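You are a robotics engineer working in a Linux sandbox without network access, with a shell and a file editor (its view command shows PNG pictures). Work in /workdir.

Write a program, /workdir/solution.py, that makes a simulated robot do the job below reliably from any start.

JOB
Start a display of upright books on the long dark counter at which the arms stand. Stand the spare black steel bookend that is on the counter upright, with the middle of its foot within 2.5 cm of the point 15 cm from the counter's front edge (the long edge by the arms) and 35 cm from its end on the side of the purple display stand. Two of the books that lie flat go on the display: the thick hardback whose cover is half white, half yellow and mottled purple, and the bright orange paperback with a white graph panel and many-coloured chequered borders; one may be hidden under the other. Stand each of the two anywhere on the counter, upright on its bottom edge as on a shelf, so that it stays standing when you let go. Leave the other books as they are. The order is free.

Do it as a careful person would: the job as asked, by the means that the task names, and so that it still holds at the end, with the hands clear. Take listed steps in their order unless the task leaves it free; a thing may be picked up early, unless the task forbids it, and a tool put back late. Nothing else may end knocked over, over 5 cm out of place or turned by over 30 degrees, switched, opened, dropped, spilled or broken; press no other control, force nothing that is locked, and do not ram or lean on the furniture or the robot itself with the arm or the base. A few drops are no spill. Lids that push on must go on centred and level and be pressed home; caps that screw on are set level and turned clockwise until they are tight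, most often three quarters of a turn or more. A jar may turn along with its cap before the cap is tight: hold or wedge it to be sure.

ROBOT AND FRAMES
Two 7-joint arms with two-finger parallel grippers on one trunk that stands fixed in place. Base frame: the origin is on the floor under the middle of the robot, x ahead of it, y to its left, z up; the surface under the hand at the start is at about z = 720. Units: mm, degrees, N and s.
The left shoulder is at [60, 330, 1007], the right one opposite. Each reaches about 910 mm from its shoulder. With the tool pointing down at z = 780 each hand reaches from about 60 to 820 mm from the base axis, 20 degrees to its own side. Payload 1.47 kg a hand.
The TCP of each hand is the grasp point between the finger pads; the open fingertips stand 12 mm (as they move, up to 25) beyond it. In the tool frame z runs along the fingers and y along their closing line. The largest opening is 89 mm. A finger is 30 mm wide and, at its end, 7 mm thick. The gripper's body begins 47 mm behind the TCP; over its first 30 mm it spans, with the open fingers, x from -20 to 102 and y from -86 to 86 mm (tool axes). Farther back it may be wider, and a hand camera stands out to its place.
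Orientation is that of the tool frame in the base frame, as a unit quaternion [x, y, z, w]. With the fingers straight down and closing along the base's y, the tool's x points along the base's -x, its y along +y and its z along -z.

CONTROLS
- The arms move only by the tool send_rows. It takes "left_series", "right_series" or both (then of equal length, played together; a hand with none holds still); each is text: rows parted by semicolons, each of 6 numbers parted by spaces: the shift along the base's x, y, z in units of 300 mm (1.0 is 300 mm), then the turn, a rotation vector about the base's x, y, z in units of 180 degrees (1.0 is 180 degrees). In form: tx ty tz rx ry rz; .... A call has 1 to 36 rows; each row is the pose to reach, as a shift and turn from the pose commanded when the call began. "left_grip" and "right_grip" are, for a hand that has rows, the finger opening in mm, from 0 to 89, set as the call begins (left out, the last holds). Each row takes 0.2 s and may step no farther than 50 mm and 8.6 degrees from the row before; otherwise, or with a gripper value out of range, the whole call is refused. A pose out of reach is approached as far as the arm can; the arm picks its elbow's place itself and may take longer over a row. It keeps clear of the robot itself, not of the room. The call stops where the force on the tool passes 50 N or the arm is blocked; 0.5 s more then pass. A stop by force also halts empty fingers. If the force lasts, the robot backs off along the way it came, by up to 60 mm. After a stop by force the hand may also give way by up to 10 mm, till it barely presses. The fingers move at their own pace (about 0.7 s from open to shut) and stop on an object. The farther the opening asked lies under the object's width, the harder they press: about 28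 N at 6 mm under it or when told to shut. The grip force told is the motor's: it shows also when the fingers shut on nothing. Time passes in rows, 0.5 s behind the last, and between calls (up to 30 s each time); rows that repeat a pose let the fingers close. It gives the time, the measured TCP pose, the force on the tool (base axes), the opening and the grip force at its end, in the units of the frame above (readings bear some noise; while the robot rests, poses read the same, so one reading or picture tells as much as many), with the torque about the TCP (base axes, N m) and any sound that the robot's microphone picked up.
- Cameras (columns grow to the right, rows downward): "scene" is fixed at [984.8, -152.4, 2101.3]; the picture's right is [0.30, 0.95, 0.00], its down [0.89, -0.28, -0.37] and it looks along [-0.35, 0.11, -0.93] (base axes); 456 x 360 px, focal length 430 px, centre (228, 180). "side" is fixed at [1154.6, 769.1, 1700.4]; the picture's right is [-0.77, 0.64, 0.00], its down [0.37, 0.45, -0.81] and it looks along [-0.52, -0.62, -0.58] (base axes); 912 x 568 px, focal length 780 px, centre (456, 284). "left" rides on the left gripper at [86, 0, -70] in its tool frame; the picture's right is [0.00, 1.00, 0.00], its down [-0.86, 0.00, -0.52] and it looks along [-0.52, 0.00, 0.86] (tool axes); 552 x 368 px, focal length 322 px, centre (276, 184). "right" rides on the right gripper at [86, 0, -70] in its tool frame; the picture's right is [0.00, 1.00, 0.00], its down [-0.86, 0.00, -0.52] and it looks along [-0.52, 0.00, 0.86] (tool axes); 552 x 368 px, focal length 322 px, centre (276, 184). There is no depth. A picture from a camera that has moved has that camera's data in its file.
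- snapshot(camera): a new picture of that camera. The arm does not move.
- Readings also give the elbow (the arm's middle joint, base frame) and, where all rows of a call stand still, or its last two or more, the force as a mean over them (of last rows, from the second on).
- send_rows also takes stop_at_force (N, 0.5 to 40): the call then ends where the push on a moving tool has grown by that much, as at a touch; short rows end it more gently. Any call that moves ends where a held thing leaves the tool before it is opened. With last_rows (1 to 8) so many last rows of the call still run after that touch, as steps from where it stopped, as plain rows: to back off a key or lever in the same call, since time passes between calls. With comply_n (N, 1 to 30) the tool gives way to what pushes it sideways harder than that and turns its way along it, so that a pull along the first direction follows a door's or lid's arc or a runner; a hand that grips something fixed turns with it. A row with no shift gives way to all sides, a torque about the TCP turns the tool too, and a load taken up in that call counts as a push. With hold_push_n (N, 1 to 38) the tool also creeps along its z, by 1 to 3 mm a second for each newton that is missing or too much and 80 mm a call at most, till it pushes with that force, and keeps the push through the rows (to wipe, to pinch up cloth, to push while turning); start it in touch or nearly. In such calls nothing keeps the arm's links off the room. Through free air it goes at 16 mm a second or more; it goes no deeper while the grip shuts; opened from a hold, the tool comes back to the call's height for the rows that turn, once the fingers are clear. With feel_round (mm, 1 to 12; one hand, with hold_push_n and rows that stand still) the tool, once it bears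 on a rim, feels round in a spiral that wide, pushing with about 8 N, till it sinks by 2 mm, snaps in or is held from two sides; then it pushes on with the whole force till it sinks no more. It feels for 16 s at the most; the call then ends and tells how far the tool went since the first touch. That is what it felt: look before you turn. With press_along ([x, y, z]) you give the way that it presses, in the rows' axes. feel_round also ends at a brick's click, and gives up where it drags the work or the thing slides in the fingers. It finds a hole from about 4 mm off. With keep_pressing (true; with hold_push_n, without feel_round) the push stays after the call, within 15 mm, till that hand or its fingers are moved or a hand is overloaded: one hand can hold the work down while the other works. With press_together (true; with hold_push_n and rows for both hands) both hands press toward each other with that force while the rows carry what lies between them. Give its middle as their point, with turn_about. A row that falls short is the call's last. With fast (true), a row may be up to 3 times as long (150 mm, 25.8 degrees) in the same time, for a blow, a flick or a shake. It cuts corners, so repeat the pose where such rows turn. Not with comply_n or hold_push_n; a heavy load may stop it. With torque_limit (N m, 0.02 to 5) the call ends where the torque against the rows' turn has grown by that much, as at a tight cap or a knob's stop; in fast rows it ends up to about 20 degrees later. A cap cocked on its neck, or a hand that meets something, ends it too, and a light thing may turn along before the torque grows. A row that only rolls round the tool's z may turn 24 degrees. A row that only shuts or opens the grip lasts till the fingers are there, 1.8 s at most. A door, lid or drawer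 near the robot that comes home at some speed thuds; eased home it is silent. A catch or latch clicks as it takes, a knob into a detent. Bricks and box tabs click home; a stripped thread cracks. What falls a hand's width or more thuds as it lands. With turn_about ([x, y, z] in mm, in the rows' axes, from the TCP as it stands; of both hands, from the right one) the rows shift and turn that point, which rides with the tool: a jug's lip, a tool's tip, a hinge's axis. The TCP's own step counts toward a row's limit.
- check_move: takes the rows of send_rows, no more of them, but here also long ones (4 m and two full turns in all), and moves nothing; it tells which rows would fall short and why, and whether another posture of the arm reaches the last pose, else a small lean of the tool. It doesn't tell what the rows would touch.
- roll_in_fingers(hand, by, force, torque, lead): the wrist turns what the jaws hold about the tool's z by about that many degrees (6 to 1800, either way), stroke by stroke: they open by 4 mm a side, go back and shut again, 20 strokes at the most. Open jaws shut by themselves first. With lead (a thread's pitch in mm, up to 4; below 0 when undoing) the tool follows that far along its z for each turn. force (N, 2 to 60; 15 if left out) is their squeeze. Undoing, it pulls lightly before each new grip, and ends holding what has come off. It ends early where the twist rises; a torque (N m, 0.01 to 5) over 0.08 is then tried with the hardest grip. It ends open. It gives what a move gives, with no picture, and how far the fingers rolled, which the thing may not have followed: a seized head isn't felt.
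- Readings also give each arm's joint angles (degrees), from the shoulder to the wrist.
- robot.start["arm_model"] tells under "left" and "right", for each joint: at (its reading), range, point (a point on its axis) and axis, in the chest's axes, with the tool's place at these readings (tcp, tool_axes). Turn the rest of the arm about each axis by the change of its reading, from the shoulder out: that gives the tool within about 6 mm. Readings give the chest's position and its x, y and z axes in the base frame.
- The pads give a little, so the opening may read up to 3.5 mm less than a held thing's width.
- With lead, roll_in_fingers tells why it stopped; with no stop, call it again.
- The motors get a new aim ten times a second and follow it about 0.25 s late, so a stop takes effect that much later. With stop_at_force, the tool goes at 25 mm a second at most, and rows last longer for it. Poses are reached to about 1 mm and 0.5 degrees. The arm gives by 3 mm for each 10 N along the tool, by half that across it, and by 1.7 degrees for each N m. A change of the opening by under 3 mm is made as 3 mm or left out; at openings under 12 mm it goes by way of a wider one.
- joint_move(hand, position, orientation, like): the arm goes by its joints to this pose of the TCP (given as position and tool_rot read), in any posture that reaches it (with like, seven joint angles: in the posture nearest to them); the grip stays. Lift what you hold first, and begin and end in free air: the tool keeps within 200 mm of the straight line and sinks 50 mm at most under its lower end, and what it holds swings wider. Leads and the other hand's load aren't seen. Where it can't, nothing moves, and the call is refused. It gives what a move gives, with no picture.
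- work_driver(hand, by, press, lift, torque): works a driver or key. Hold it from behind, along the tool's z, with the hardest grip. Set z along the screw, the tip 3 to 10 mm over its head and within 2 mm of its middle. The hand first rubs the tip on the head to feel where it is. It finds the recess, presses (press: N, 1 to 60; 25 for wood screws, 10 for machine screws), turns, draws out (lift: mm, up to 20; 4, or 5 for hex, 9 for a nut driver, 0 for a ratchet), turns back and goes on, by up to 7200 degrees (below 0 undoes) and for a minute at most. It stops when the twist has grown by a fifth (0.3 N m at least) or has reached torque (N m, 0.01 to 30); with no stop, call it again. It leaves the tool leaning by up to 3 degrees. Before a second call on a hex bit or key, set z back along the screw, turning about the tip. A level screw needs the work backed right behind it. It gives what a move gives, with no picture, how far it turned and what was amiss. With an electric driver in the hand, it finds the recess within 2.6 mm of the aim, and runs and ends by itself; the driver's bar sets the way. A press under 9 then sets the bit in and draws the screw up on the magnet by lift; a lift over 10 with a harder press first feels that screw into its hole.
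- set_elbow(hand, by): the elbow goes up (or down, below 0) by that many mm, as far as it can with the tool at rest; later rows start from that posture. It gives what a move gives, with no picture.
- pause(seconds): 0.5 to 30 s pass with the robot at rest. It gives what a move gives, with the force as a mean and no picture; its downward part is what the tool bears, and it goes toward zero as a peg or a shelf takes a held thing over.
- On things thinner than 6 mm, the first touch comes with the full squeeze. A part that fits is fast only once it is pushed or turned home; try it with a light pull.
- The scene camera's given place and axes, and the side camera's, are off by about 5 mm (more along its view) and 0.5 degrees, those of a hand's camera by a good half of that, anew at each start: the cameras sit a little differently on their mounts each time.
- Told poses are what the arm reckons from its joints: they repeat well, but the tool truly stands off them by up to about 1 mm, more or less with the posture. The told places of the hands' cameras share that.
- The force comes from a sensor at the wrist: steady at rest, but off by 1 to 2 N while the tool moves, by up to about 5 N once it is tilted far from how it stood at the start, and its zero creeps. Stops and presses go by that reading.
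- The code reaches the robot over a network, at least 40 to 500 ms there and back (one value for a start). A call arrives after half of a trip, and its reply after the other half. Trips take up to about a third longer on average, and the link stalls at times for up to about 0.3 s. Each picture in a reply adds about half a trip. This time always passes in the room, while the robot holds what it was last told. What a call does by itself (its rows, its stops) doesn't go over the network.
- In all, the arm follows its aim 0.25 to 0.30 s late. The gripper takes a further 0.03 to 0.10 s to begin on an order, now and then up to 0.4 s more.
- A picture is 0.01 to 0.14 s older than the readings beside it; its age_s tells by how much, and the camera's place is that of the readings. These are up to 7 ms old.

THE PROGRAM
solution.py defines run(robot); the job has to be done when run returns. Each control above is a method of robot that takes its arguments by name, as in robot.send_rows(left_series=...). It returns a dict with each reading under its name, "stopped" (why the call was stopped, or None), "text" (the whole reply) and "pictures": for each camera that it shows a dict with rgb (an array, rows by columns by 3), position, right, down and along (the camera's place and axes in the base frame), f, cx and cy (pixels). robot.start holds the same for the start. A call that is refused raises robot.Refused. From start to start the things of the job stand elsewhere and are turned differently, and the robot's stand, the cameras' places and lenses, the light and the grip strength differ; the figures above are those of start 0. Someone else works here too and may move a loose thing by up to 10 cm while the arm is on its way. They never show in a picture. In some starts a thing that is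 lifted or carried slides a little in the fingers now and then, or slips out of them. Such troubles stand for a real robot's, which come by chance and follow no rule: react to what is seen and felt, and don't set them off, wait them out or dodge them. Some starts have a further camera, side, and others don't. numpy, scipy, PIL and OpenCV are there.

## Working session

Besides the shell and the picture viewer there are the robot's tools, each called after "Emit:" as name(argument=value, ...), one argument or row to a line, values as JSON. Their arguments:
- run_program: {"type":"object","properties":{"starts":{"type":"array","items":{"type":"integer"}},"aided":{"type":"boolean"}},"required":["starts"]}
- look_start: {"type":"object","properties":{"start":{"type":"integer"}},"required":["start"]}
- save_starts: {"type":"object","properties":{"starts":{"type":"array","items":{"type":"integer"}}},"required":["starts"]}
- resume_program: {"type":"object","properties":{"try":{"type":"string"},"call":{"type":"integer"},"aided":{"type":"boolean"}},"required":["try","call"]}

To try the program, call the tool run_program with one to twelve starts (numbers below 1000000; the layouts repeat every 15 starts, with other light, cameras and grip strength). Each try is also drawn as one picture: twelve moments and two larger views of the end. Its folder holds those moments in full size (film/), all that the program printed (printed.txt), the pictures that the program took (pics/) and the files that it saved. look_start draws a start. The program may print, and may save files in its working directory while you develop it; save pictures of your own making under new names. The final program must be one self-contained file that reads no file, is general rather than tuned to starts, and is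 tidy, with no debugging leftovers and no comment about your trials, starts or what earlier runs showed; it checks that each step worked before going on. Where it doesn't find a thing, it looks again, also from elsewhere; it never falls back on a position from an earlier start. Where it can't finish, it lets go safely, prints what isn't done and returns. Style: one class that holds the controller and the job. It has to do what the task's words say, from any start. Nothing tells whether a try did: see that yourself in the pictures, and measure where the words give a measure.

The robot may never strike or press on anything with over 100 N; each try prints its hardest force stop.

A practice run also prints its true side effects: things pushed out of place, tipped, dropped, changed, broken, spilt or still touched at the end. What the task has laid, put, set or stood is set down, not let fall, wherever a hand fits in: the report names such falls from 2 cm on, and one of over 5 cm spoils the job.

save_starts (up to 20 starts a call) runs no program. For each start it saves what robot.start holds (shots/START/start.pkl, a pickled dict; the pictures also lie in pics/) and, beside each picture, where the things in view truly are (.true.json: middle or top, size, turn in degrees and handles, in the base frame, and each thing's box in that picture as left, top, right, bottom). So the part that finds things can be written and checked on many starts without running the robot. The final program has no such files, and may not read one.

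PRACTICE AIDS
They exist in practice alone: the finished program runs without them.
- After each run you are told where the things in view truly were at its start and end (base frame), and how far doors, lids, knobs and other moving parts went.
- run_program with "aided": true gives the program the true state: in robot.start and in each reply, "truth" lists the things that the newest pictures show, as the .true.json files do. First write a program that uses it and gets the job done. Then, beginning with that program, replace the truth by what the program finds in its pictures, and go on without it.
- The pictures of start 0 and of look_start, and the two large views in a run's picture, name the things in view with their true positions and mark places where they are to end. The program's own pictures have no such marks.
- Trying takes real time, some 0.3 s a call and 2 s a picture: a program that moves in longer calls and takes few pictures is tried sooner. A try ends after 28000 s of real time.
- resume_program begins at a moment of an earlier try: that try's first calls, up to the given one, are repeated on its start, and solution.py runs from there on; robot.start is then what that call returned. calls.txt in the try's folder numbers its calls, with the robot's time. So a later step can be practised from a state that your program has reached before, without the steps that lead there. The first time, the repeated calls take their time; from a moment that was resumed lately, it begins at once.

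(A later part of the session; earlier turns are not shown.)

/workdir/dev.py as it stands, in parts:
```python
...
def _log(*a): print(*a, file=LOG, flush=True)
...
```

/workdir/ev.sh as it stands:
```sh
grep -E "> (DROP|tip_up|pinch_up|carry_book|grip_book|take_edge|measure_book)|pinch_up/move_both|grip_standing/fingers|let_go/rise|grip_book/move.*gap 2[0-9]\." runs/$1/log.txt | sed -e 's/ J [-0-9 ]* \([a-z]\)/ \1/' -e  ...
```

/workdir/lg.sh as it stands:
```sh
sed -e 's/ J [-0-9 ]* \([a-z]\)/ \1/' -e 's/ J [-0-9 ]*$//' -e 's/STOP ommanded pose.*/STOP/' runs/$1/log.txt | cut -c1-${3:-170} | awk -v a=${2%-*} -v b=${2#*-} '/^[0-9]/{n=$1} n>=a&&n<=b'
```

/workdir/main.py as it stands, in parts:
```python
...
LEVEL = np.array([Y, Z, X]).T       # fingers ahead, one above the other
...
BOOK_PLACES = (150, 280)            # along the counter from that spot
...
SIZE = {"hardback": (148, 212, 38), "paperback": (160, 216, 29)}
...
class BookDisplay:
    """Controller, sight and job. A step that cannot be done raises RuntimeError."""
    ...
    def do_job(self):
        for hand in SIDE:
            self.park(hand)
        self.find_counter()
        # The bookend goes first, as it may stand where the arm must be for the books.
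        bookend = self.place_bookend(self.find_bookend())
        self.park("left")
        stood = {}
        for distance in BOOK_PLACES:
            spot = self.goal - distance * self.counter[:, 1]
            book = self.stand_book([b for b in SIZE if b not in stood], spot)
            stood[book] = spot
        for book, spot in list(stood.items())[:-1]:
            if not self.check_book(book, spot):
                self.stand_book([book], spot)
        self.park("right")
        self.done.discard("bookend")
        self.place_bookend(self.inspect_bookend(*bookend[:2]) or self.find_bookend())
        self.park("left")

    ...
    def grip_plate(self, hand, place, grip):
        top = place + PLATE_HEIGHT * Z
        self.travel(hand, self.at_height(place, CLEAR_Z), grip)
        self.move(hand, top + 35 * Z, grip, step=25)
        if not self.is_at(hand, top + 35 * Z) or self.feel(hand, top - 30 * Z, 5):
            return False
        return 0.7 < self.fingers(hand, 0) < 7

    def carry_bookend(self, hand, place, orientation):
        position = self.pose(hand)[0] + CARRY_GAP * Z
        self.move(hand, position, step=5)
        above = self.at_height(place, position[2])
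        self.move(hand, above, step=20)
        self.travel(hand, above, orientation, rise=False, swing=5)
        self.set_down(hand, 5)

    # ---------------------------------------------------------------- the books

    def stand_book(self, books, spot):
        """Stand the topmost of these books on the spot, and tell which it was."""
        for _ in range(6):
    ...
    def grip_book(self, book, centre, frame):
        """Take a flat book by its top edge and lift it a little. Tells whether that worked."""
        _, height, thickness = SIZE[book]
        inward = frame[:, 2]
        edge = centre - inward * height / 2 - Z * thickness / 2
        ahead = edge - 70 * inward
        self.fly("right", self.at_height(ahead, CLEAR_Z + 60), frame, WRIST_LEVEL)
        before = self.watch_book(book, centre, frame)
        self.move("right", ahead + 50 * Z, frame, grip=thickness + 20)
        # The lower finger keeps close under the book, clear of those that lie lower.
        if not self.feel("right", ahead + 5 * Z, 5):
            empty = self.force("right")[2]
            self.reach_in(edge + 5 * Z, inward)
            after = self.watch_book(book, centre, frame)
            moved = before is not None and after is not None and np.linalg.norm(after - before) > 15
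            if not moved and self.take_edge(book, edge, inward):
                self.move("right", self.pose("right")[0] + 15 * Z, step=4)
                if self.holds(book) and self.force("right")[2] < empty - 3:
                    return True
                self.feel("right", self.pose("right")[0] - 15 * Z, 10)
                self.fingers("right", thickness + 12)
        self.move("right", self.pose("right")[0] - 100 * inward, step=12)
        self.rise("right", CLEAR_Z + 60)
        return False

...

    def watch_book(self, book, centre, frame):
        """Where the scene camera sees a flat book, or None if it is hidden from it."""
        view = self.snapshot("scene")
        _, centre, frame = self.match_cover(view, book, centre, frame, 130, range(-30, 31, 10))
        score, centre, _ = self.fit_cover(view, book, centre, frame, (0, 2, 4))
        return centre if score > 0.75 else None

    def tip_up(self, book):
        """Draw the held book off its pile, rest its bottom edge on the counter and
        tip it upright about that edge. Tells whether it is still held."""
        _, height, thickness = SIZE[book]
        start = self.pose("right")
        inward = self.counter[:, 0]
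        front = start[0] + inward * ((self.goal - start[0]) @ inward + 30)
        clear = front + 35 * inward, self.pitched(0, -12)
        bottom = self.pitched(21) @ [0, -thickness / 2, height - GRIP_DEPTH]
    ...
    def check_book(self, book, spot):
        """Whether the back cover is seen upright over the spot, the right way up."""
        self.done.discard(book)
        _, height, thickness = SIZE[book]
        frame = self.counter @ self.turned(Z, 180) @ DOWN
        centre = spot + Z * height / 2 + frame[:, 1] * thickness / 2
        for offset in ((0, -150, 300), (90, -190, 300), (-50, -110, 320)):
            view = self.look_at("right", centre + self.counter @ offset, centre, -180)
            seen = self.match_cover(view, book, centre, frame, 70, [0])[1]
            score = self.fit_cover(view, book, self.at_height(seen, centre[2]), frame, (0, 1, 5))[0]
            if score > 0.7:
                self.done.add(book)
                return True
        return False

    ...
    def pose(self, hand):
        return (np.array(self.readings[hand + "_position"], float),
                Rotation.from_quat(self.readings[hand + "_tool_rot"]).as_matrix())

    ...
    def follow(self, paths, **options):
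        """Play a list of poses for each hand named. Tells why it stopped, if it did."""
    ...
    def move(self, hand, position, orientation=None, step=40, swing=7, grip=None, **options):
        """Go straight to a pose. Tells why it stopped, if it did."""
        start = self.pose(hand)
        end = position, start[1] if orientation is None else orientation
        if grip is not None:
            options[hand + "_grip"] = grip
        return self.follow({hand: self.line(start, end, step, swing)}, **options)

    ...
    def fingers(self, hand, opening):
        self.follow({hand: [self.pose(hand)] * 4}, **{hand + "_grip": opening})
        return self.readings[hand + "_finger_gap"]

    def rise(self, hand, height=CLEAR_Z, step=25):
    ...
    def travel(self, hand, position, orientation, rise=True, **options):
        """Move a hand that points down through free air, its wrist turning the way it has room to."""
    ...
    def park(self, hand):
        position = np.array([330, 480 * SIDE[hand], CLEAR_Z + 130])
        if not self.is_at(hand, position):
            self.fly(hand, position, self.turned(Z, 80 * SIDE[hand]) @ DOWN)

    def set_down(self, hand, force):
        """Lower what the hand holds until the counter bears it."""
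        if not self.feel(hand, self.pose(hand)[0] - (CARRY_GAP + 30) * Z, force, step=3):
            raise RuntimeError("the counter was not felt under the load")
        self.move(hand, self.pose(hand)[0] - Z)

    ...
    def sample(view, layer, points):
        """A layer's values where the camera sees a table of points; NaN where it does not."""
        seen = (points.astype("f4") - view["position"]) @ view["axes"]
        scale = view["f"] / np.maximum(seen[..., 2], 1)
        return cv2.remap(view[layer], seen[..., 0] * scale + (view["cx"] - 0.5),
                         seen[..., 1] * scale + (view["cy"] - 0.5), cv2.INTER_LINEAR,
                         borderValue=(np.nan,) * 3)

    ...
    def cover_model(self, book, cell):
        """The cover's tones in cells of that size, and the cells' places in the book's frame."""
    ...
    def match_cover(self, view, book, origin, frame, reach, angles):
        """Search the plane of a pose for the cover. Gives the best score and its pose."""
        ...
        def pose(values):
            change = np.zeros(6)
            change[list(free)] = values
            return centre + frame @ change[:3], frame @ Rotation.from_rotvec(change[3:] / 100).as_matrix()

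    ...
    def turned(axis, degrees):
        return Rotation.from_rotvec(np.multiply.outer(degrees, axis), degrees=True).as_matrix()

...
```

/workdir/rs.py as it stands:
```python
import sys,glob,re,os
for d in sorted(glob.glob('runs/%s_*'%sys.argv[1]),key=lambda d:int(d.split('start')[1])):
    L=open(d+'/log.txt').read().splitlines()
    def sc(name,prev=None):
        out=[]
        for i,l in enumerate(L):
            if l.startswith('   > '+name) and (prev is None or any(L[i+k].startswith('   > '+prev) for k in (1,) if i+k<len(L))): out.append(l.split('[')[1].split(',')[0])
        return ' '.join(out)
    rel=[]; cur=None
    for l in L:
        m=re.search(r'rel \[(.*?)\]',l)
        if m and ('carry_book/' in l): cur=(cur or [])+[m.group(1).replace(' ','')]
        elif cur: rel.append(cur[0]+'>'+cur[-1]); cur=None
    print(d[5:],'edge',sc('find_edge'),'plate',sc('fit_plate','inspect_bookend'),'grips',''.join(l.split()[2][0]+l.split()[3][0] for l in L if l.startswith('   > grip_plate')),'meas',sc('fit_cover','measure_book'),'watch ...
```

Emit:
run_program(
  starts=[145,146,147,148,150,151],
  aided=true,
)

```text
start 145: the program ran to its end; ended at 327 s after 158 calls; force stops 0; side effects: none; picture: runs/022_start145/film.png
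truly, at the start (base frame, mm): spare bookend middle [340.0, -84.0, 817.0], turned 177.0 degrees; table top top [597.0, 0.0, 720.0], turned -90.0 degrees; writing handbook hardback middle [729.0, -125.0, 821.0], turned 90.0 degrees; highland journeys paperback middle [770.0, -120.0, 790.0], turned 90.0 degrees; back half of the writing handbook hardback middle [729.0, -125.0, 840.0], turned to -0.0 degrees (shut 0.0, open 178.0); slip pad middle [548.0, 400.0, 724.0], turned 2.0 degrees; sponge middle [530.0, -470.0, 736.0]
truly, at the end (base frame, mm): spare bookend middle [388.0, 268.0, 817.0], turned -90.0 degrees; table top top [597.0, 0.0, 720.0], turned -90.0 degrees; writing handbook hardback middle [414.0, 129.0, 826.0], turned 0.0 degrees; highland journeys paperback middle [461.0, -5.0, 828.0], turned 0.0 degrees; barcode scanner trigger middle [541.0, -575.0, 845.0], turned to -0.0 degrees (shut 0.0, open 12.0); barcode scanner middle [575.0, -575.0, 816.0], turned -90.0 degrees
truly, parts that move: back half of the writing handbook hardback turns from 0 (shut) to 178 (open) degrees: -0 at the start, -0 to -0 on the way, -0 at the end; barcode scanner trigger turns from 0 (shut) to 12 (open) degrees: -0 at the start, -0 to -0 on the way, -0 at the end; back half of the highland journeys paperback turns from 0 (shut) to 178 (open) degrees: -0 at the start, -0 to -0 on the way, 0 at the end; ink pad lid turns from 0 (shut) to 178 (open) degrees: 178 at the start, 178 to 178 on the way, 178 at the end; back half of the business basics paperback turns from 0 (shut) to 178 (open) degrees: -0 at the start, -0 to -0 on the way, -0 at the end; back half of the hundred years paperback turns from 0 (shut) to 178 (open) degrees: -0 at the start, -0 to -0 on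 the way, -0 at the end; front half of the school diaries paperback turns from 0 (shut) to 178 (open) degrees: -0 at the start, -0 to -0 on the way, -0 at the end; back half of the world letters paperback turns from 0 (shut) to 178 (open) degrees: -0 at the start, -0 to -0 on the way, -0 at the end
The display stands.

start 146: the program ran to its end; ended at 275 s after 158 calls; force stops 0; side effects: none; picture: runs/022_start146/film.png
truly, at the start (base frame, mm): spare bookend middle [382.0, 271.0, 817.0], turned -71.0 degrees; table top top [597.0, -50.0, 720.0], turned -90.0 degrees; writing handbook hardback middle [729.0, -175.0, 821.0], turned 90.0 degrees; highland journeys paperback middle [770.0, -170.0, 790.0], turned 90.0 degrees; slip pad middle [548.0, 350.0, 724.0], turned 2.0 degrees; back half of the writing handbook hardback middle [729.0, -175.0, 840.0], turned to -0.0 degrees (shut 0.0, open 178.0); ink pad middle [534.0, 490.0, 727.0], turned -90.0 degrees
truly, at the end (base frame, mm): spare bookend middle [394.0, 222.0, 817.0], turned -90.0 degrees; table top top [597.0, -50.0, 720.0], turned -90.0 degrees; writing handbook hardback middle [422.0, 80.0, 826.0], turned 0.0 degrees; highland journeys paperback middle [433.0, -51.0, 828.0], turned 0.0 degrees; barcode scanner trigger middle [541.0, -625.0, 845.0], turned to -0.0 degrees (shut 0.0, open 12.0); barcode scanner middle [575.0, -625.0, 816.0], turned -90.0 degrees
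truly, parts that move: back half of the writing handbook hardback turns from 0 (shut) to 178 (open) degrees: -0 at the start, -0 to -0 on the way, 0 at the end; barcode scanner trigger turns from 0 (shut) to 12 (open) degrees: -0 at the start, -0 to -0 on the way, -0 at the end; ink pad lid turns from 0 (shut) to 178 (open) degrees: 178 at the start, 178 to 178 on the way, 178 at the end; back half of the highland journeys paperback turns from 0 (shut) to 178 (open) degrees: -0 at the start, -0 to -0 on the way, -0 at the end; back half of the business basics paperback turns from 0 (shut) to 178 (open) degrees: -0 at the start, -0 to -0 on the way, -0 at the end; back half of the hundred years paperback turns from 0 (shut) to 178 (open) degrees: -0 at the start, -0 to -0 on the way, -0 at the end; front half of the school diaries paperback turns from 0 (shut) to 178 (open) degrees: -0 at the start, -0 to -0 on the way, -0 at the end; back half of the world letters paperback turns from 0 (shut) to 178 (open) degrees: -0 at the start, -0 to -0 on the way, -0 at the end
The display stands.

start 147: the program ran to its end; ended at 293 s after 167 calls; force stops 0; side effects: none; picture: runs/022_start147/film.png
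truly, at the start (base frame, mm): spare bookend middle [374.0, 334.0, 817.0], turned -98.0 degrees; table top top [647.0, 0.0, 720.0], turned -90.0 degrees; writing handbook hardback middle [779.0, -125.0, 821.0], turned 90.0 degrees; highland journeys paperback middle [820.0, -120.0, 790.0], turned 90.0 degrees; slip pad middle [598.0, 400.0, 724.0], turned 2.0 degrees; back half of the writing handbook hardback middle [779.0, -125.0, 840.0], turned to -0.0 degrees (shut 0.0, open 178.0); back half of the highland journeys paperback middle [820.0, -120.0, 805.0], turned to -0.0 degrees (shut 0.0, open 178.0); ink pad middle [584.0, 540.0, 727.0], turned -90.0 degrees; sponge middle [580.0, -470.0, 736.0]
truly, at the end (base frame, mm): spare bookend middle [444.0, 271.0, 817.0], turned -90.0 degrees; table top top [647.0, 0.0, 720.0], turned -90.0 degrees; writing handbook hardback middle [481.0, 131.0, 826.0], turned -1.0 degrees; highland journeys paperback middle [496.0, -1.0, 828.0], turned 0.0 degrees; barcode scanner trigger middle [591.0, -575.0, 845.0], turned to -0.0 degrees (shut 0.0, open 12.0); barcode scanner middle [625.0, -575.0, 816.0], turned -90.0 degrees
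truly, parts that move: back half of the writing handbook hardback turns from 0 (shut) to 178 (open) degrees: -0 at the start, -0 to -0 on the way, -0 at the end; back half of the highland journeys paperback turns from 0 (shut) to 178 (open) degrees: -0 at the start, -0 to -0 on the way, 0 at the end; barcode scanner trigger turns from 0 (shut) to 12 (open) degrees: -0 at the start, -0 to -0 on the way, -0 at the end; ink pad lid turns from 0 (shut) to 178 (open) degrees: 178 at the start, 178 to 178 on the way, 178 at the end; back half of the business basics paperback turns from 0 (shut) to 178 (open) degrees: -0 at the start, -0 to -0 on the way, -0 at the end; back half of the hundred years paperback turns from 0 (shut) to 178 (open) degrees: -0 at the start, -0 to -0 on the way, -0 at the end; front half of the school diaries paperback turns from 0 (shut) to 178 (open) degrees: -0 at the start, -0 to -0 on the way, -0 at the end; back half of the world letters paperback turns from 0 (shut) to 178 (open) degrees: -0 at the start, -0 to -0 on the way, -0 at the end
The display stands.

start 148: the program ran to its end; ended at 314 s after 175 calls; force stops 0; side effects: none; picture: runs/022_start148/film.png
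truly, at the start (base frame, mm): spare bookend middle [288.0, 288.0, 817.0], turned 58.0 degrees; table top top [547.0, -50.0, 720.0], turned -90.0 degrees; writing handbook hardback middle [679.0, -175.0, 821.0], turned 90.0 degrees; highland journeys paperback middle [720.0, -170.0, 790.0], turned 90.0 degrees; back half of the writing handbook hardback middle [679.0, -175.0, 840.0], turned to -0.0 degrees (shut 0.0, open 178.0); slip pad middle [498.0, 350.0, 724.0], turned 2.0 degrees; back half of the highland journeys paperback middle [720.0, -170.0, 805.0], turned to -0.0 degrees (shut 0.0, open 178.0); back half of the world letters paperback middle [768.0, 71.0, 761.0], turned to -0.0 degrees (shut 0.0, open 178.0); world letters paperback middle [768.0, 71.0, 754.0], turned -48.0 degrees; ink pad middle [484.0, 490.0, 727.0], turned -90.0 degrees; back half of the business basics paperback middle [767.0, -165.0, 776.0], turned to -0.0 degrees (shut 0.0, open 178.0); back half of the hundred years paperback middle [749.0, -163.0, 753.0], turned to -0.0 degrees (shut 0.0, open 178.0); sponge middle [480.0, -520.0, 736.0]; front half of the home almanac paperback middle [782.0, 108.0, 730.0], turned to -0.0 degrees (shut 0.0, open 178.0); front half of the old prose paperback middle [792.0, 92.0, 746.0], turned to -0.0 degrees (shut 0.0, open 178.0); ink pad lid middle [558.0, 490.0, 723.0], turned to 178.0 degrees (shut 0.0, open 178.0)
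truly, at the end (base frame, mm): spare bookend middle [346.0, 219.0, 817.0], turned 90.0 degrees; table top top [547.0, -50.0, 720.0], turned -90.0 degrees; writing handbook hardback middle [350.0, 79.0, 826.0], turned 0.0 degrees; highland journeys paperback middle [431.0, -53.0, 828.0], turned 0.0 degrees; barcode scanner trigger middle [491.0, -625.0, 845.0], turned to -0.0 degrees (shut 0.0, open 12.0); barcode scanner middle [525.0, -625.0, 816.0], turned -90.0 degrees; sponge middle [480.0, -520.0, 736.0]
truly, parts that move: back half of the writing handbook hardback turns from 0 (shut) to 178 (open) degrees: -0 at the start, -0 to -0 on the way, -0 at the end; back half of the highland journeys paperback turns from 0 (shut) to 178 (open) degrees: -0 at the start, -0 to -0 on the way, -0 at the end; back half of the world letters paperback turns from 0 (shut) to 178 (open) degrees: -0 at the start, -0 to -0 on the way, -0 at the end; back half of the business basics paperback turns from 0 (shut) to 178 (open) degrees: -0 at the start, -0 to -0 on the way, -0 at the end; back half of the hundred years paperback turns from 0 (shut) to 178 (open) degrees: -0 at the start, -0 to -0 on the way, -0 at the end; front half of the home almanac paperback turns from 0 (shut) to 178 (open) degrees: -0 at the start, -0 to -0 on the way, -0 at the end; front half of the old prose paperback turns from 0 (shut) to 178 (open) degrees: -0 at the start, -0 to -0 on the way, -0 at the end; ink pad lid turns from 0 (shut) to 178 (open) degrees: 178 at the start, 178 to 178 on the way, 178 at the end
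The display stands.

start 150: the program ran to its end; ended at 285 s after 157 calls; force stops 0; side effects: none; picture: runs/022_start150/film.png
truly, at the start (base frame, mm): spare bookend middle [450.0, 169.0, 817.0], turned -90.0 degrees; table top top [597.0, -50.0, 720.0], turned -90.0 degrees; writing handbook hardback middle [729.0, -175.0, 821.0], turned 90.0 degrees; highland journeys paperback middle [770.0, -170.0, 790.0], turned 90.0 degrees; slip pad middle [548.0, 350.0, 724.0], turned 2.0 degrees; back half of the writing handbook hardback middle [729.0, -175.0, 840.0], turned to -0.0 degrees (shut 0.0, open 178.0); back half of the highland journeys paperback middle [770.0, -170.0, 805.0], turned to -0.0 degrees (shut 0.0, open 178.0); ink pad middle [534.0, 490.0, 727.0], turned -90.0 degrees; ink pad lid middle [608.0, 490.0, 723.0], turned to 178.0 degrees (shut 0.0, open 178.0)
truly, at the end (base frame, mm): spare bookend middle [390.0, 221.0, 817.0], turned -90.0 degrees; table top top [597.0, -50.0, 720.0], turned -90.0 degrees; writing handbook hardback middle [398.0, 82.0, 826.0], turned 0.0 degrees; highland journeys paperback middle [453.0, -50.0, 828.0], turned 0.0 degrees; barcode scanner trigger middle [541.0, -625.0, 845.0], turned to -0.0 degrees (shut 0.0, open 12.0); barcode scanner middle [575.0, -625.0, 816.0], turned -90.0 degrees
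truly, parts that move: back half of the writing handbook hardback turns from 0 (shut) to 178 (open) degrees: -0 at the start, -0 to -0 on the way, -0 at the end; back half of the highland journeys paperback turns from 0 (shut) to 178 (open) degrees: -0 at the start, -0 to -0 on the way, -0 at the end; ink pad lid turns from 0 (shut) to 178 (open) degrees: 178 at the start, 178 to 178 on the way, 178 at the end; barcode scanner trigger turns from 0 (shut) to 12 (open) degrees: -0 at the start, -0 to -0 on the way, -0 at the end; back half of the world letters paperback turns from 0 (shut) to 178 (open) degrees: -0 at the start, -0 to -0 on the way, -0 at the end; front half of the home almanac paperback turns from 0 (shut) to 178 (open) degrees: -0 at the start, -0 to -0 on the way, -0 at the end; front half of the old prose paperback turns from 0 (shut) to 178 (open) degrees: -0 at the start, -0 to -0 on the way, -0 at the end; back half of the business basics paperback turns from 0 (shut) to 178 (open) degrees: -0 at the start, -0 to -0 on the way, -0 at the end
The display stands.

start 151: the program ran to its end; ended at 306 s after 167 calls; force stops 0; side effects: none; picture: runs/022_start151/film.png
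truly, at the start (base frame, mm): spare bookend middle [410.0, 100.0, 817.0], turned 61.0 degrees; table top top [597.0, -100.0, 720.0], turned -90.0 degrees; writing handbook hardback middle [729.0, -225.0, 821.0], turned 90.0 degrees; highland journeys paperback middle [770.0, -220.0, 790.0], turned 90.0 degrees; back half of the writing handbook hardback middle [729.0, -225.0, 840.0], turned to -0.0 degrees (shut 0.0, open 178.0); slip pad middle [548.0, 300.0, 724.0], turned 2.0 degrees; back half of the highland journeys paperback middle [770.0, -220.0, 805.0], turned to -0.0 degrees (shut 0.0, open 178.0); ink pad middle [534.0, 440.0, 727.0], turned -90.0 degrees
truly, at the end (base frame, mm): spare bookend middle [393.0, 169.0, 817.0], turned 89.0 degrees; table top top [597.0, -100.0, 720.0], turned -90.0 degrees; writing handbook hardback middle [403.0, 30.0, 826.0], turned 0.0 degrees; highland journeys paperback middle [453.0, -104.0, 828.0], turned -1.0 degrees; barcode scanner trigger middle [541.0, -675.0, 845.0], turned to -0.0 degrees (shut 0.0, open 12.0); barcode scanner middle [575.0, -675.0, 816.0], turned -90.0 degrees
truly, parts that move: back half of the writing handbook hardback turns from 0 (shut) to 178 (open) degrees: -0 at the start, -0 to -0 on the way, 0 at the end; back half of the highland journeys paperback turns from 0 (shut) to 178 (open) degrees: -0 at the start, -0 to -0 on the way, 0 at the end; barcode scanner trigger turns from 0 (shut) to 12 (open) degrees: -0 at the start, -0 to -0 on the way, -0 at the end; ink pad lid turns from 0 (shut) to 178 (open) degrees: 178 at the start, 178 to 178 on the way, 178 at the end; back half of the world letters paperback turns from 0 (shut) to 178 (open) degrees: -0 at the start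, -0 to -0 on the way, -0 at the end; back half of the business basics paperback turns from 0 (shut) to 178 (open) degrees: -0 at the start, -0 to -0 on the way, -0 at the end; back half of the hundred years paperback turns from 0 (shut) to 178 (open) degrees: -0 at the start, -0 to -0 on the way, -0 at the end; front half of the school diaries paperback turns from 0 (shut) to 178 (open) degrees: -0 at the start, -0 to -0 on the way, -0 at the end
The display stands.
```

```bash
cd /workdir && python rs.py 022 | sed 's/.*chk/chk/' | cut -c1-200; sh ev.sh 022_start148 140 | sed -n '/DROP/,$p'; n=$(awk '/^[0-9]/{n=$1} /DROP paperback/{print n}' runs/022_start148/log.txt); sh lg.sh 022_start148 $n-$((n+26)) 150 | grep -v set_down
```

```text
chk 0.95 0.82 0.94 12,-10,89>22,-9,68 22,-7,86>71,-6,76 73,-6,74>64,-7,76 | [] []
chk 0.95 0.89 0.95 27,-11,98>6,-3,72 4,-9,73>30,-10,66 9,-7,83>40,-7,70 | [] []
chk 0.95 0.84 0.94 11,-10,74>38,-10,69 24,-8,79>63,-7,78 63,-7,77>50,-7,86 50,-7,86>50,-7,70 | [] []
chk 0.96 0.87 0.95 3,-10,75>5,-10,68 21,-6,83>82,-7,77 86,-7,71>82,-6,76 86,-6,71>82,-7,76 86,-6,70>82,-7,76 | [] []
chk 0.96 0.9 0.95 2,-9,73>5,-10,68 19,-7,88>61,-7,76 | [] []
chk 0.96 0.87 0.95 3,-9,79>8,-9,69 16,-8,82>69,-7,75 69,-6,73>58,-6,84 58,-6,84>53,-7,76 | [] []
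   > DROP hardback 1 12
   > tip_up hardback True 
   > carry_book hardback True 
   > measure_book paperback [[723.1, -167.6, 811.0], [1.0, -0.0, 0.0]] 
   > take_edge paperback True 
124 grip_book/move r 229.0 617 -169 812 F 0.7 0 -6.6 gap 28.8 28 hi [687, -171, 804] y90 t0  
   > grip_book paperback True 
   > DROP paperback 2 14
   > tip_up paperback True 
   > carry_book paperback True 
125 stand_book/tip_up/bring r 230.2 576 -168 812 F 0.8 -0.2 -6.7 T 0.02 0.49 0.03 gap 28.8 28 hi [646, -173, 805] y87 t0 rel [-2, -7, 70] 
   > DROP paperback 2 14
126 stand_book/tip_up/bring r 233.9 374 -168 803 F -0.4 0.6 -3.1 T -0.06 -0.01 -0.02 gap 38.0 2 hi [451, -171, 765] y95 t21 rel [24, -9, 82] 
127 tip_up/bring/fingers r 236.4 375 -168 803 F -0.6 0.7 0.1 T -0.37 -0.44 0.04 gap 29.2 28 hi [453, -173, 769] y93 t19 rel [23, -6, 82] 
128 tip_up/bring/bring r 238.6 423 -186 877 F -0.8 0.7 3.2 T -0.45 -0.78 0.05 gap 29.2 28 hi [483, -184, 815] y88 t43 rel [22, -6, 83] 
129 tip_up/bring/bring r 240.4 484 -208 919 F 0.1 0.6 3.7 T -0.3 -0.37 0.07 gap 29.2 28 hi [520, -197, 841] y81 t64 rel [22, -6, 83] 
130 tip_up/bring/bring r 242.5 570 -238 934 F -0.3 0.9 3.6 T 0.09 -0.08 -0.02 gap 28.8 28 hi [570, -215, 851] y70 t90 rel [22, -6, 83] 
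   > tip_up paperback True 
133 stand_book/carry_book/fingers r 246.5 569 -239 932 F -0.1 -0.2 -0.4 T 0.02 -0.02 0 gap 34.9 0 hi [590, -156, 828] y70 t90 rel [86, -7, 104] 
134 stand_book/carry_book/move r 248.2 569 -239 898 F 0 -0.4 -0.1 T 0.05 0 0 gap 34.9 0 hi [590, -156, 828] y70 t90 rel [86, -7, 70] 
135 stand_book/carry_book/fingers r 249.9 569 -239 898 F -0.5 -0.2 0.2 T 0.06 -0.02 0 gap 28.8 28 hi [591, -156, 828] y70 t91 rel [86, -6, 70] 
136 stand_book/carry_book/move r 251.3 569 -239 910 F 0.7 0.5 -4.7 T -0.14 0.12 0.04 gap 28.8 28 hi [589, -159, 834] y70 t91 rel [82, -7, 76] 
137 carry_book/bring/bring r 253.0 513 -194 911 F 0.7 -1 -3.3 T 0.05 -0.2 -0.08 gap 28.8 28 hi [557, -124, 834] y52 t90 rel [82, -7, 77] 
140 stand_book/carry_book/fingers r 257.7 514 -194 897 F 0.3 -0.3 0.2 T 0.03 0.04 0 gap 34.9 0 hi [560, -121, 828] y52 t90 rel [86, -7, 69] 
141 stand_book/carry_book/move r 258.6 514 -194 898 F 0.1 -0.3 0 T 0.03 0.01 0 gap 34.9 0 hi [560, -121, 828] y52 t90 rel [86, -7, 70] 
142 stand_book/carry_book/fingers r 260.3 514 -194 898 F -0.1 -0.2 0.3 T 0.02 0.03 0 gap 28.8 28 hi [560, -121, 828] y52 t90 rel [86, -7, 70] 
143 stand_book/carry_book/move r 261.6 514 -194 910 F 0.3 -0.1 -4.8 T -0.03 0.12 0.04 gap 28.8 28 hi [558, -124, 834] y53 t90 rel [83, -7, 76] 
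144 carry_book/bring/bring r 263.3 457 -150 910 F -0.2 -1.5 -3.1 T -0.12 0.04 -0.1 gap 28.8 28 hi [520, -97, 834] y35 t90 rel [82, -6, 76] 
147 stand_book/carry_book/fingers r 267.9 457 -150 898 F 0.1 -0.6 0.1 T 0.07 0.01 0 gap 34.9 0 hi [524, -94, 828] y35 t90 rel [86, -7, 70] 
148 stand_book/carry_book/move r 268.8 457 -150 898 F 0 -0.6 0 T 0.07 0.01 0 gap 34.9 0 hi [524, -94, 828] y35 t90 rel [86, -7, 70] 
149 stand_book/carry_book/fingers r 270.5 457 -150 898 F -0.2 -0.3 0.2 T 0.06 0.01 0.01 gap 28.8 28 hi [524, -94, 828] y35 t90 rel [86, -7, 70] 
150 stand_book/carry_book/move r 271.9 457 -150 911 F -0.1 -0.9 -3.2 T 0 0.18 0 gap 28.8 28 hi [519, -97, 835] y35 t90 rel [81, -6, 76] 
151 carry_book/bring/bring r 273.6 402 -106 910 F 1.4 -0.7 -3.6 T -0.02 -0.04 -0.06 gap 28.8 28 hi [478, -74, 834] y17 t90 rel [82, -7, 76] 
```

```bash
cd /workdir && python - <<'E'
s=open('main.py').read()
s=s.replace('''        return 0.7 < self.fingers(hand, 0) < 7
''','''        self.fingers(hand, 0)
        return self.holds_plate(hand)
''')
s=s.replace('''        self.travel(hand, above, orientation, rise=False, swing=5)
        self.set_down(hand, 5)
''','''        self.travel(hand, above, orientation, rise=False, swing=5)
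        if self.holds_plate(hand, slack=20):
            self.set_down(hand, 5)

    def holds_plate(self, hand, slack=5):
        return 0.7 < self.readings[hand + "_finger_gap"] < 2 + slack
''')
s=s.replace('''        self.follow({hand: [self.pose(hand)] * 4}, **{hand + "_grip": opening})
        return self.readings[hand + "_finger_gap"]
''','''        self.follow({hand: [self.pose(hand)] * 4}, **{hand + "_grip": opening})
''')
s=s.replace("seen = self.match_cover(view, book, centre, frame, 70, [0])[1]","seen = self.match_cover(view, book, centre, frame, 100, [0])[1]")
open('main.py','w').write(s)
E
grep -h "grip_plate/fingers" runs/0{10,12,19,21,22}_*/log.txt | sed -e 's/.* gap \([0-9.]*\) \([0-9]*\) .*/\1/' | sort -n | uniq -c | tr '\n' ';'; echo; grep -h "carry_bookend/travel" runs/0{10,12,19,21,22}_*/log.txt | sed -e 's/.* gap \([0-9.]*\) \([0-9]*\) .*/\1/' | sort -n | uniq -c | tr '\n' ';'; echo;  grep -h "grip_book/move" runs/0{10,12,19,21,22}_*/log.txt | sed -e 's/.* gap \([0-9.]*\) \([0-9]*\) .*/\1 \2/' | awk '$1>37 && $1<40 {print $2}' | sort -n | uniq -c | tr '\n' ';'; grep -n "self.fingers" main.py | grep -E "if|return|="
```

```text
      6 0.0;     21 1.9;     41 2.0;     15 2.1;
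     21 1.9;     42 2.0;     15 2.1;      1 2.4;
      1 20;      1 22;      3 23;      2 24;      6 25;      2 27;     35 28;
```

```bash
cd /workdir && cat > e8.py <<'E'

class Shift(Dev):
    """test only: works 50 mm farther left and loses the bookend once"""
    lost = False
    def find_counter(s):
        super().find_counter(); s.goal = s.goal + [0, 50, 0]
    def carry_bookend(s, hand, place, orientation):
        if not s.lost:
            s.lost = True
            s.fingers(hand, 20); s.move(hand, s.pose(hand)[0] + 80 * Z); s.fingers(hand, 0); _log('   > LOST')
        return super().carry_bookend(hand, place, orientation)
def run(robot):
    Shift(robot).run()
E
cat main.py dev.py e8.py > solution.py
```

```text
(no output)
```

Emit:
run_program(
  starts=[155,158],
  aided=true,
)

```text
start 155: the program ran to its end; ended at 383 s after 210 calls; force stops 0; side effects: none; picture: runs/023_start155/film.png
truly, at the start (base frame, mm): spare bookend middle [279.0, 175.0, 817.0], turned -113.0 degrees; table top top [547.0, -50.0, 720.0], turned -90.0 degrees; writing handbook hardback middle [679.0, -175.0, 821.0], turned 90.0 degrees; highland journeys paperback middle [720.0, -170.0, 790.0], turned 90.0 degrees; back half of the writing handbook hardback middle [679.0, -175.0, 840.0], turned to -0.0 degrees (shut 0.0, open 178.0); slip pad middle [498.0, 350.0, 724.0], turned 2.0 degrees; back half of the highland journeys paperback middle [720.0, -170.0, 805.0], turned to -0.0 degrees (shut 0.0, open 178.0); back half of the world letters paperback middle [768.0, 71.0, 761.0], turned to -0.0 degrees (shut 0.0, open 178.0); world letters paperback middle [768.0, 71.0, 754.0], turned -48.0 degrees; ink pad middle [484.0, 490.0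, 727.0], turned -90.0 degrees; front half of the home almanac paperback middle [782.0, 108.0, 730.0], turned to -0.0 degrees (shut 0.0, open 178.0); front half of the old prose paperback middle [792.0, 92.0, 746.0], turned to -0.0 degrees (shut 0.0, open 178.0)
truly, at the end (base frame, mm): spare bookend middle [343.0, 268.0, 817.0], turned -90.0 degrees; table top top [547.0, -50.0, 720.0], turned -90.0 degrees; writing handbook hardback middle [345.0, 127.0, 826.0], turned 0.0 degrees; highland journeys paperback middle [343.0, -6.0, 828.0], turned 0.0 degrees; barcode scanner trigger middle [491.0, -625.0, 845.0], turned to -0.0 degrees (shut 0.0, open 12.0); barcode scanner middle [525.0, -625.0, 816.0], turned -90.0 degrees; sponge middle [480.0, -520.0, 736.0]
truly, parts that move: back half of the writing handbook hardback turns from 0 (shut) to 178 (open) degrees: -0 at the start, -0 to -0 on the way, 0 at the end; back half of the highland journeys paperback turns from 0 (shut) to 178 (open) degrees: -0 at the start, -0 to -0 on the way, -0 at the end; back half of the world letters paperback turns from 0 (shut) to 178 (open) degrees: -0 at the start, -0 to -0 on the way, -0 at the end; front half of the home almanac paperback turns from 0 (shut) to 178 (open) degrees: -0 at the start, -0 to -0 on the way, -0 at the end; front half of the old prose paperback turns from 0 (shut) to 178 (open) degrees: -0 at the start, -0 to -0 on the way, -0 at the end; barcode scanner trigger turns from 0 (shut) to 12 (open) degrees: -0 at the start, -0 to -0 on the way, -0 at the end; ink pad lid turns from 0 (shut) to 178 (open) degrees: 178 at the start, 178 to 178 on the way, 178 at the end; back half of the business basics paperback turns from 0 (shut) to 178 (open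) degrees: -0 at the start, -0 to -0 on the way, -0 at the end
The display stands.

start 158: the program ran to its end; ended at 397 s after 197 calls; force stops 0; side effects: none; picture: runs/023_start158/film.png
truly, at the start (base frame, mm): spare bookend middle [415.0, 29.0, 817.0], turned 77.0 degrees; table top top [547.0, -50.0, 720.0], turned -90.0 degrees; writing handbook hardback middle [679.0, -175.0, 821.0], turned 90.0 degrees; highland journeys paperback middle [720.0, -170.0, 790.0], turned 90.0 degrees; back half of the writing handbook hardback middle [679.0, -175.0, 840.0], turned to -0.0 degrees (shut 0.0, open 178.0); slip pad middle [498.0, 350.0, 724.0], turned 2.0 degrees; back half of the highland journeys paperback middle [720.0, -170.0, 805.0], turned to -0.0 degrees (shut 0.0, open 178.0); back half of the world letters paperback middle [768.0, 71.0, 761.0], turned to -0.0 degrees (shut 0.0, open 178.0); world letters paperback middle [768.0, 71.0, 754.0], turned -48.0 degrees; sponge middle [480.0, -520.0, 736.0]
truly, at the end (base frame, mm): spare bookend middle [340.0, 266.0, 817.0], turned 90.0 degrees; table top top [547.0, -50.0, 720.0], turned -90.0 degrees; writing handbook hardback middle [343.0, 124.0, 826.0], turned 0.0 degrees; highland journeys paperback middle [344.0, -7.0, 828.0], turned 0.0 degrees; barcode scanner trigger middle [491.0, -625.0, 845.0], turned to -0.0 degrees (shut 0.0, open 12.0); barcode scanner middle [525.0, -625.0, 816.0], turned -90.0 degrees; sponge middle [480.0, -520.0, 736.0]
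truly, parts that move: back half of the writing handbook hardback turns from 0 (shut) to 178 (open) degrees: -0 at the start, -0 to -0 on the way, -0 at the end; back half of the highland journeys paperback turns from 0 (shut) to 178 (open) degrees: -0 at the start, -0 to -0 on the way, -0 at the end; back half of the world letters paperback turns from 0 (shut) to 178 (open) degrees: -0 at the start, -0 to -0 on the way, -0 at the end; barcode scanner trigger turns from 0 (shut) to 12 (open) degrees: -0 at the start, -0 to -0 on the way, -0 at the end; ink pad lid turns from 0 (shut) to 178 (open) degrees: 178 at the start, 178 to 178 on the way, 178 at the end; front half of the old prose paperback turns from 0 (shut) to 178 (open) degrees: -0 at the start, -0 to -0 on the way, -0 at the end; back half of the hundred years paperback turns from 0 (shut) to 178 (open) degrees: -0 at the start, -0 to -0 on the way, -0 at the end; back half of the business basics paperback turns from 0 (shut) to 178 (open) degrees: -0 at the start, -0 to -0 on the way, -0 at the end
The display stands.
```

```bash
cd /workdir && cat > wt.py <<'E'
import glob,pickle,re,numpy as np,importlib,main
from main import *
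class R:
    start={'pictures':{}}
    def snapshot(s,camera): return {'pictures':{camera:s.pic}}
r=R(); b=BookDisplay(r); out=[]
for d in sorted(glob.glob('runs/01[029]_*')+glob.glob('runs/02[123]_*')):
    f=sorted(glob.glob(d+'/snap_*_scene_watchbook.pkl'))
    ms=re.findall(r'> measure_book (\w+) (\[\[.*\]\])',open(d+'/log.txt').read())
    if len(f)!=2*len(ms): continue
    for k,(book,v) in enumerate(ms):
        c,z=map(np.array,eval(v)); fr=b.turned(Z,np.degrees(np.arctan2(z[1],z[0])))@LEVEL
        V=[]
        for g in f[2*k:2*k+2]:
            r.pic=pickle.load(open(g,'rb'))[0]; V.append(b.snapshot('scene'))
        pts=b.cover_model(book,4)[1]; pts=pts[len(pts)//2:]*1.2
        def cor(sh):
            A,B=[b.sample(v,'tones',c+s+pts@fr.T) for v,s in zip(V,(0,np.array(sh)))]
            A=A-A.mean((0,1));B=B-B.mean((0,1)); return (A*B).sum()/np.sqrt((A*A).sum()*(B*B).sum())
        out.append((d[5:],book,[cor(s) for s in([0,0,0],[5,0,0],[15,0,0],[-15,0,0],[0,15,0],[30,0,0],[-30,0,0],[0,30,0])]))
np.set_printoptions(precision=2,suppress=True)
for book in SIZE:
    M=np.array([o[2] for o in out if o[1]==book]); print(book,len(M)); print(' min',M.min(0)); print(' med',np.median(M,0)); print(' max',M.max(0))
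print(sorted((round(o[2][0],2),o[0],o[1]) for o in out)[:6])
E
python wt.py
```

```text
hardback 51
 min [0.99 0.89 0.53 0.61 0.48 0.08 0.22 0.32]
 med [1.   0.93 0.68 0.72 0.71 0.41 0.65 0.56]
 max [1.   0.97 0.87 0.89 0.91 0.72 0.86 0.82]
paperback 50
 min [nan nan nan nan nan nan nan nan]
 med [nan nan nan nan nan nan nan nan]
 max [nan nan nan nan nan nan nan nan]
[(np.float32(0.97), '019_start134', 'paperback'), (np.float32(0.98), '010_start101', 'paperback'), (np.float32(0.98), '012_start116', 'paperback'), (np.float32(0.98), '019_start132', 'paperback'), (np.float32(0.98), '021_start138', 'paperback'), (np.float32(0.99), '010_start103', 'paperback')]
```

```bash
cd /workdir && sed -i 's/            A=A-A.mean((0,1));B=B-B.mean((0,1)); return/            m=np.isfinite(A+B).all(-1); A=A[m];B=B[m]; A=A-A.mean(0);B=B-B.mean(0); return/; s/\*1.2$/*1.0/' wt.py && python wt.py
```

```text
hardback 51
 min [0.99 0.81 0.51 0.45 0.39 0.17 0.42 0.3 ]
 med [1.   0.92 0.69 0.9  0.7  0.47 0.88 0.58]
 max [1.   0.99 0.95 0.96 0.89 0.77 0.94 0.78]
paperback 50
 min [0.91 0.8  0.49 0.51 0.4  0.07 0.33 0.17]
 med [1.   0.92 0.62 0.72 0.56 0.35 0.48 0.35]
 max [1.   0.97 0.81 0.79 0.77 0.53 0.63 0.65]
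[(np.float32(0.91), '021_start138', 'paperback'), (np.float32(0.96), '019_start138', 'paperback'), (np.float32(0.97), '019_start134', 'paperback'), (np.float32(0.98), '010_start101', 'paperback'), (np.float32(0.98), '012_start116', 'paperback'), (np.float32(0.98), '012_start119', 'paperback')]
```

```bash
cd /workdir && python - <<'E'
s=open('wt.py').read()
a=s.index("            m=np.isfinite"); e=s.index("\n",a)
s=s[:a]+"            return (abs(np.nan_to_num(A-B)).max(-1)>float(__import__('sys').argv[1])).mean()"+s[e:]
s=s.replace("*1.0\n","*1.2\n").replace("[:6])","[-4:])")
open('wt.py','w').write(s)
E
python wt.py 0.3; python wt.py 0.5
```

```text
hardback 51
 min [0.   0.09 0.26 0.19 0.34 0.44 0.28 0.51]
 med [0.   0.19 0.41 0.33 0.41 0.57 0.4  0.6 ]
 max [0.05 0.28 0.5  0.41 0.48 0.65 0.48 0.63]
paperback 50
 min [0.   0.1  0.4  0.36 0.4  0.56 0.5  0.5 ]
 med [0.01 0.27 0.48 0.44 0.48 0.66 0.57 0.59]
 max [0.16 0.35 0.56 0.54 0.55 0.74 0.65 0.65]
[(np.float64(0.1), '019_start138', 'paperback'), (np.float64(0.13), '019_start136', 'paperback'), (np.float64(0.15), '021_start138', 'paperback'), (np.float64(0.16), '019_start134', 'paperback')]
hardback 51
 min [0.   0.05 0.17 0.1  0.2  0.29 0.15 0.41]
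 med [0.   0.11 0.31 0.22 0.3  0.44 0.26 0.48]
 max [0.01 0.18 0.43 0.32 0.38 0.55 0.33 0.54]
paperback 50
 min [0.   0.05 0.29 0.24 0.23 0.44 0.36 0.33]
 med [0.   0.15 0.4  0.36 0.38 0.56 0.49 0.5 ]
 max [0.07 0.23 0.46 0.43 0.43 0.66 0.56 0.58]
[(np.float64(0.04), '019_start136', 'paperback'), (np.float64(0.04), '019_start138', 'paperback'), (np.float64(0.07), '019_start134', 'paperback'), (np.float64(0.07), '021_start138', 'paperback')]
```

```bash
cd /workdir && python - <<'E'
s=open('main.py').read()
old=s[s.index("    def watch_book(self"):s.index("    def tip_up(self")]
new='''    def watch_book(self, book, centre, frame):
        """The scene camera's sight of a flat book's lower half, which the hand does not hide."""
        points = 1.2 * self.cover_model(book, 4)[1]
        return self.sample(self.snapshot("scene"), "tones", centre + points[len(points) // 2:] @ frame.T)

'''
s=s.replace(old,new)
s=s.replace('''            after = self.watch_book(book, centre, frame)
            moved = before is not None and after is not None and np.linalg.norm(after - before) > 15
''','''            change = abs(np.nan_to_num(self.watch_book(book, centre, frame) - before)).max(-1)
            moved = (change > 0.5).mean() > 0.2
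''')
old=s[s.index("        stood = {}\n"):s.index('        self.park("right")\n        self.done.discard')]
new='''        first, second = (self.goal - distance * self.counter[:, 1] for distance in BOOK_PLACES)
        book = self.stand_book(list(SIZE), first)
        self.stand_book([other for other in SIZE if other != book], second)
        # What was stood earlier is looked at once more, as it has to hold at the end.
        self.check_book(book, first)
'''
s=s.replace(old,new)
open('main.py','w').write(s)
d=open('dev.py').read().replace(" watch_book "," ")
open('dev.py','w').write(d)
E
sed -n 76,262p main.py; python -m pyflakes main.py 2>&1 | head; awk 'length>110' main.py
```

```text
GRIP_DEPTH = 38                     # of the TCP inside a book's top edge
PINCH_HEIGHT = 16                   # where fingertips press on a book that lies on the counter
PINCH_LEAN = {"left": 12, "right": 28}      # the left wrist stays above a standing book
CARRY_GAP = 12                      # between a carried thing and the counter


class BookDisplay:
    """Controller, sight and job. A step that cannot be done raises RuntimeError."""

    def __init__(self, robot):
        self.robot = robot
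        self.readings = dict(robot.start)
        self.fixed_cameras = [c for c in ("scene", "side") if c in robot.start["pictures"]]
        self.counter = None         # its axes: x away from the front edge, y to the left
        self.goal = None
        self.done = set()

    # ---------------------------------------------------------------- the job

    def run(self):
        try:
            self.do_job()
        except (RuntimeError, self.robot.Refused) as trouble:
            print("Stopped:", trouble)
            for hand in SIDE:
                self.let_go(hand)
        undone = [thing for thing in ("bookend", *SIZE) if thing not in self.done]
        print("Not done: " + ", ".join(undone) if undone else "The display stands.")

    def do_job(self):
        for hand in SIDE:
            self.park(hand)
        self.find_counter()
        # The bookend goes first, as it may stand where the arm must be for the books.
        bookend = self.place_bookend(self.find_bookend())
        self.park("left")
        first, second = (self.goal - distance * self.counter[:, 1] for distance in BOOK_PLACES)
        book = self.stand_book(list(SIZE), first)
        self.stand_book([other for other in SIZE if other != book], second)
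        # What was stood earlier is looked at once more, as it has to hold at the end.
        self.check_book(book, first)
        self.park("right")
        self.done.discard("bookend")
        self.place_bookend(self.inspect_bookend(*bookend[:2]) or self.find_bookend())
        self.park("left")

    def find_counter(self):
        """Measure the counter's front left corner, and from it the bookend's spot."""
        for front_look, corner_look in zip(FRONT_LOOKS, CORNER_LOOKS):
            front, point, outward = self.find_edge(
                self.survey(*front_look), COUNTER_Z * Z, -X, np.arange(-480, -120, 1.5),
                np.arange(-500, 500, 6), np.arange(-10, 10.1, 0.25))
            end, corner, leftward = self.find_edge(
                [self.look_at("left", *corner_look)], point, np.cross(outward, Z),
                np.arange(250, 900, 1.5), np.arange(-240, -10, 3), [0])
            if min(front, end) > 0.06:
                self.counter = np.array([-outward, leftward, Z]).T
                self.goal = corner + self.counter @ [FROM_FRONT, -FROM_END - EDGING, 0]
                return
        raise RuntimeError("the counter's corner was not found")

    def survey(self, camera, target, heading):
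        """A picture from each hand, the right one's mirroring the left one's."""
        return [self.look_at(hand, np.multiply(camera, [1, side, 1]),
                             np.multiply(target, [1, side]), heading * side)
                for hand, side in SIDE.items()]

    # ---------------------------------------------------------------- the bookend

    def find_bookend(self):
        places = self.goal + self.grid(np.arange(-120, 230, 8),
                                       np.arange(-850, 320, 8)) @ self.counter.T
        for look in FRONT_LOOKS:
            for hand in SIDE:
                self.park(hand)
            views = [self.snapshot(name) for name in self.fixed_cameras] + self.survey(*look)
            guesses = [self.fit_plate([view], places) for view in views]
            for score, place, angle in sorted(guesses, key=lambda guess: -guess[0]):
                bookend = self.inspect_bookend(place, angle) if score > 0.4 else None
                if bookend:
                    return bookend
        raise RuntimeError("the bookend was not found standing")

    def inspect_bookend(self, place, angle):
        """Look at the plate from both sides. Gives its place, its angle and the
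        middle of its foot, or None if it does not stand near the given place."""
        around = np.arange(-128, 129, 8)
        for _ in range(3):
            hand, grip = self.plate_grip(place, angle)
            self.park(OTHER[hand])
            views = []
            for aside in (90, -90):
                self.travel(hand, self.at_height(place + aside * grip[:, 1], CLEAR_Z), grip)
                views.append(self.snapshot(hand))
            places = place + self.grid(around, around)
            score, seen, seen_angle = self.fit_plate(views, places)
            if score < 0.6:
                score, seen, seen_angle = self.fit_plate(views[1:], places)
                if score < 0.5:
                    return None
            elif np.linalg.norm(seen - place) < 40 and np.cos(np.radians(2 * (seen_angle - angle))) > 0.8:
                return seen, seen_angle, self.foot_middle(views, seen, seen_angle)
            place, angle = seen, seen_angle
        return None

    def place_bookend(self, bookend):
        """Move the bookend until it is seen standing on its spot."""
        for _ in range(8):
            place, angle, middle = bookend
            if np.linalg.norm(middle - self.goal) < 10:
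                self.done.add("bookend")
                return bookend
            hand, grip = self.plate_grip(place, angle)
            self.park(OTHER[hand])
            if self.grip_plate(hand, place, grip):
                # The right hand only brings it to where the left one reaches it.
                target = self.goal if hand == "left" else self.goal * [1, 0, 1] - 30 * X
                square = self.counter @ self.turned(Z, 180) @ DOWN
                place = target - square @ grip.T @ (middle - place)
                angle = np.degrees(np.arctan2(square[1, 0], square[0, 0]))
                self.carry_bookend(hand, place, square)
            self.fingers(hand, 50)
            self.rise(hand)
            bookend = self.inspect_bookend(place, angle) or self.find_bookend()
        raise RuntimeError("the bookend could not be brought onto its spot")

    def plate_grip(self, place, angle):
        """The hand for a plate that stands so, and its orientation astride the plate."""
        hand = "left" if np.linalg.norm(place[:2] - LEFT_SHOULDER) < EASY_REACH else "right"
        heading = SIDE[hand] * ((SIDE[hand] * angle - 60) % 180 + 60)
        return hand, self.turned(Z, heading) @ DOWN

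    def grip_plate(self, hand, place, grip):
        top = place + PLATE_HEIGHT * Z
        self.travel(hand, self.at_height(place, CLEAR_Z), grip)
        self.move(hand, top + 35 * Z, grip, step=25)
        if not self.is_at(hand, top + 35 * Z) or self.feel(hand, top - 30 * Z, 5):
            return False
        self.fingers(hand, 0)
        return self.holds_plate(hand)

    def carry_bookend(self, hand, place, orientation):
        position = self.pose(hand)[0] + CARRY_GAP * Z
        self.move(hand, position, step=5)
        above = self.at_height(place, position[2])
        self.move(hand, above, step=20)
        self.travel(hand, above, orientation, rise=False, swing=5)
        if self.holds_plate(hand, slack=20):
            self.set_down(hand, 5)

    def holds_plate(self, hand, slack=5):
        return 0.7 < self.readings[hand + "_finger_gap"] < 2 + slack

    # ---------------------------------------------------------------- the books

    def stand_book(self, books, spot):
        """Stand the topmost of these books on the spot, and tell which it was."""
        for _ in range(6):
            book, centre, frame = self.find_book(books)
            _, height, thickness = SIZE[book]
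            if frame[0, 2] < 0.7:
                raise RuntimeError(f"the {book}'s top edge is turned away from the arms")
            if centre[2] - frame[2, 2] * height / 2 < COUNTER_Z + thickness + 30:
                upright = self.pinch_up(book, centre, frame)
            else:
                pose = self.measure_book(book, centre, frame)
                if not (pose and self.grip_book(book, *pose)):
                    continue
                upright = self.tip_up(book)
            if upright and self.carry_book(book, spot):
                self.set_down("right", 10)
                for slack in (5, 40):
                    self.fingers("right", thickness + slack)
                self.rise("right", step=12)
                if self.check_book(book, spot):
                    return book
            self.let_go("right")
            books = [book]
        raise RuntimeError("a book could not be stood up")

    def find_book(self, books):
        """The highest of these books whose cover lies open to view, and its pose."""
        for camera, target, heading in BACK_LOOKS:
            self.fly("right", *self.aim(camera, target, heading))
            for name in ("right", *self.fixed_cameras):
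                view = self.snapshot(name)
                found = []
python3.13: No module named pyflakes
```

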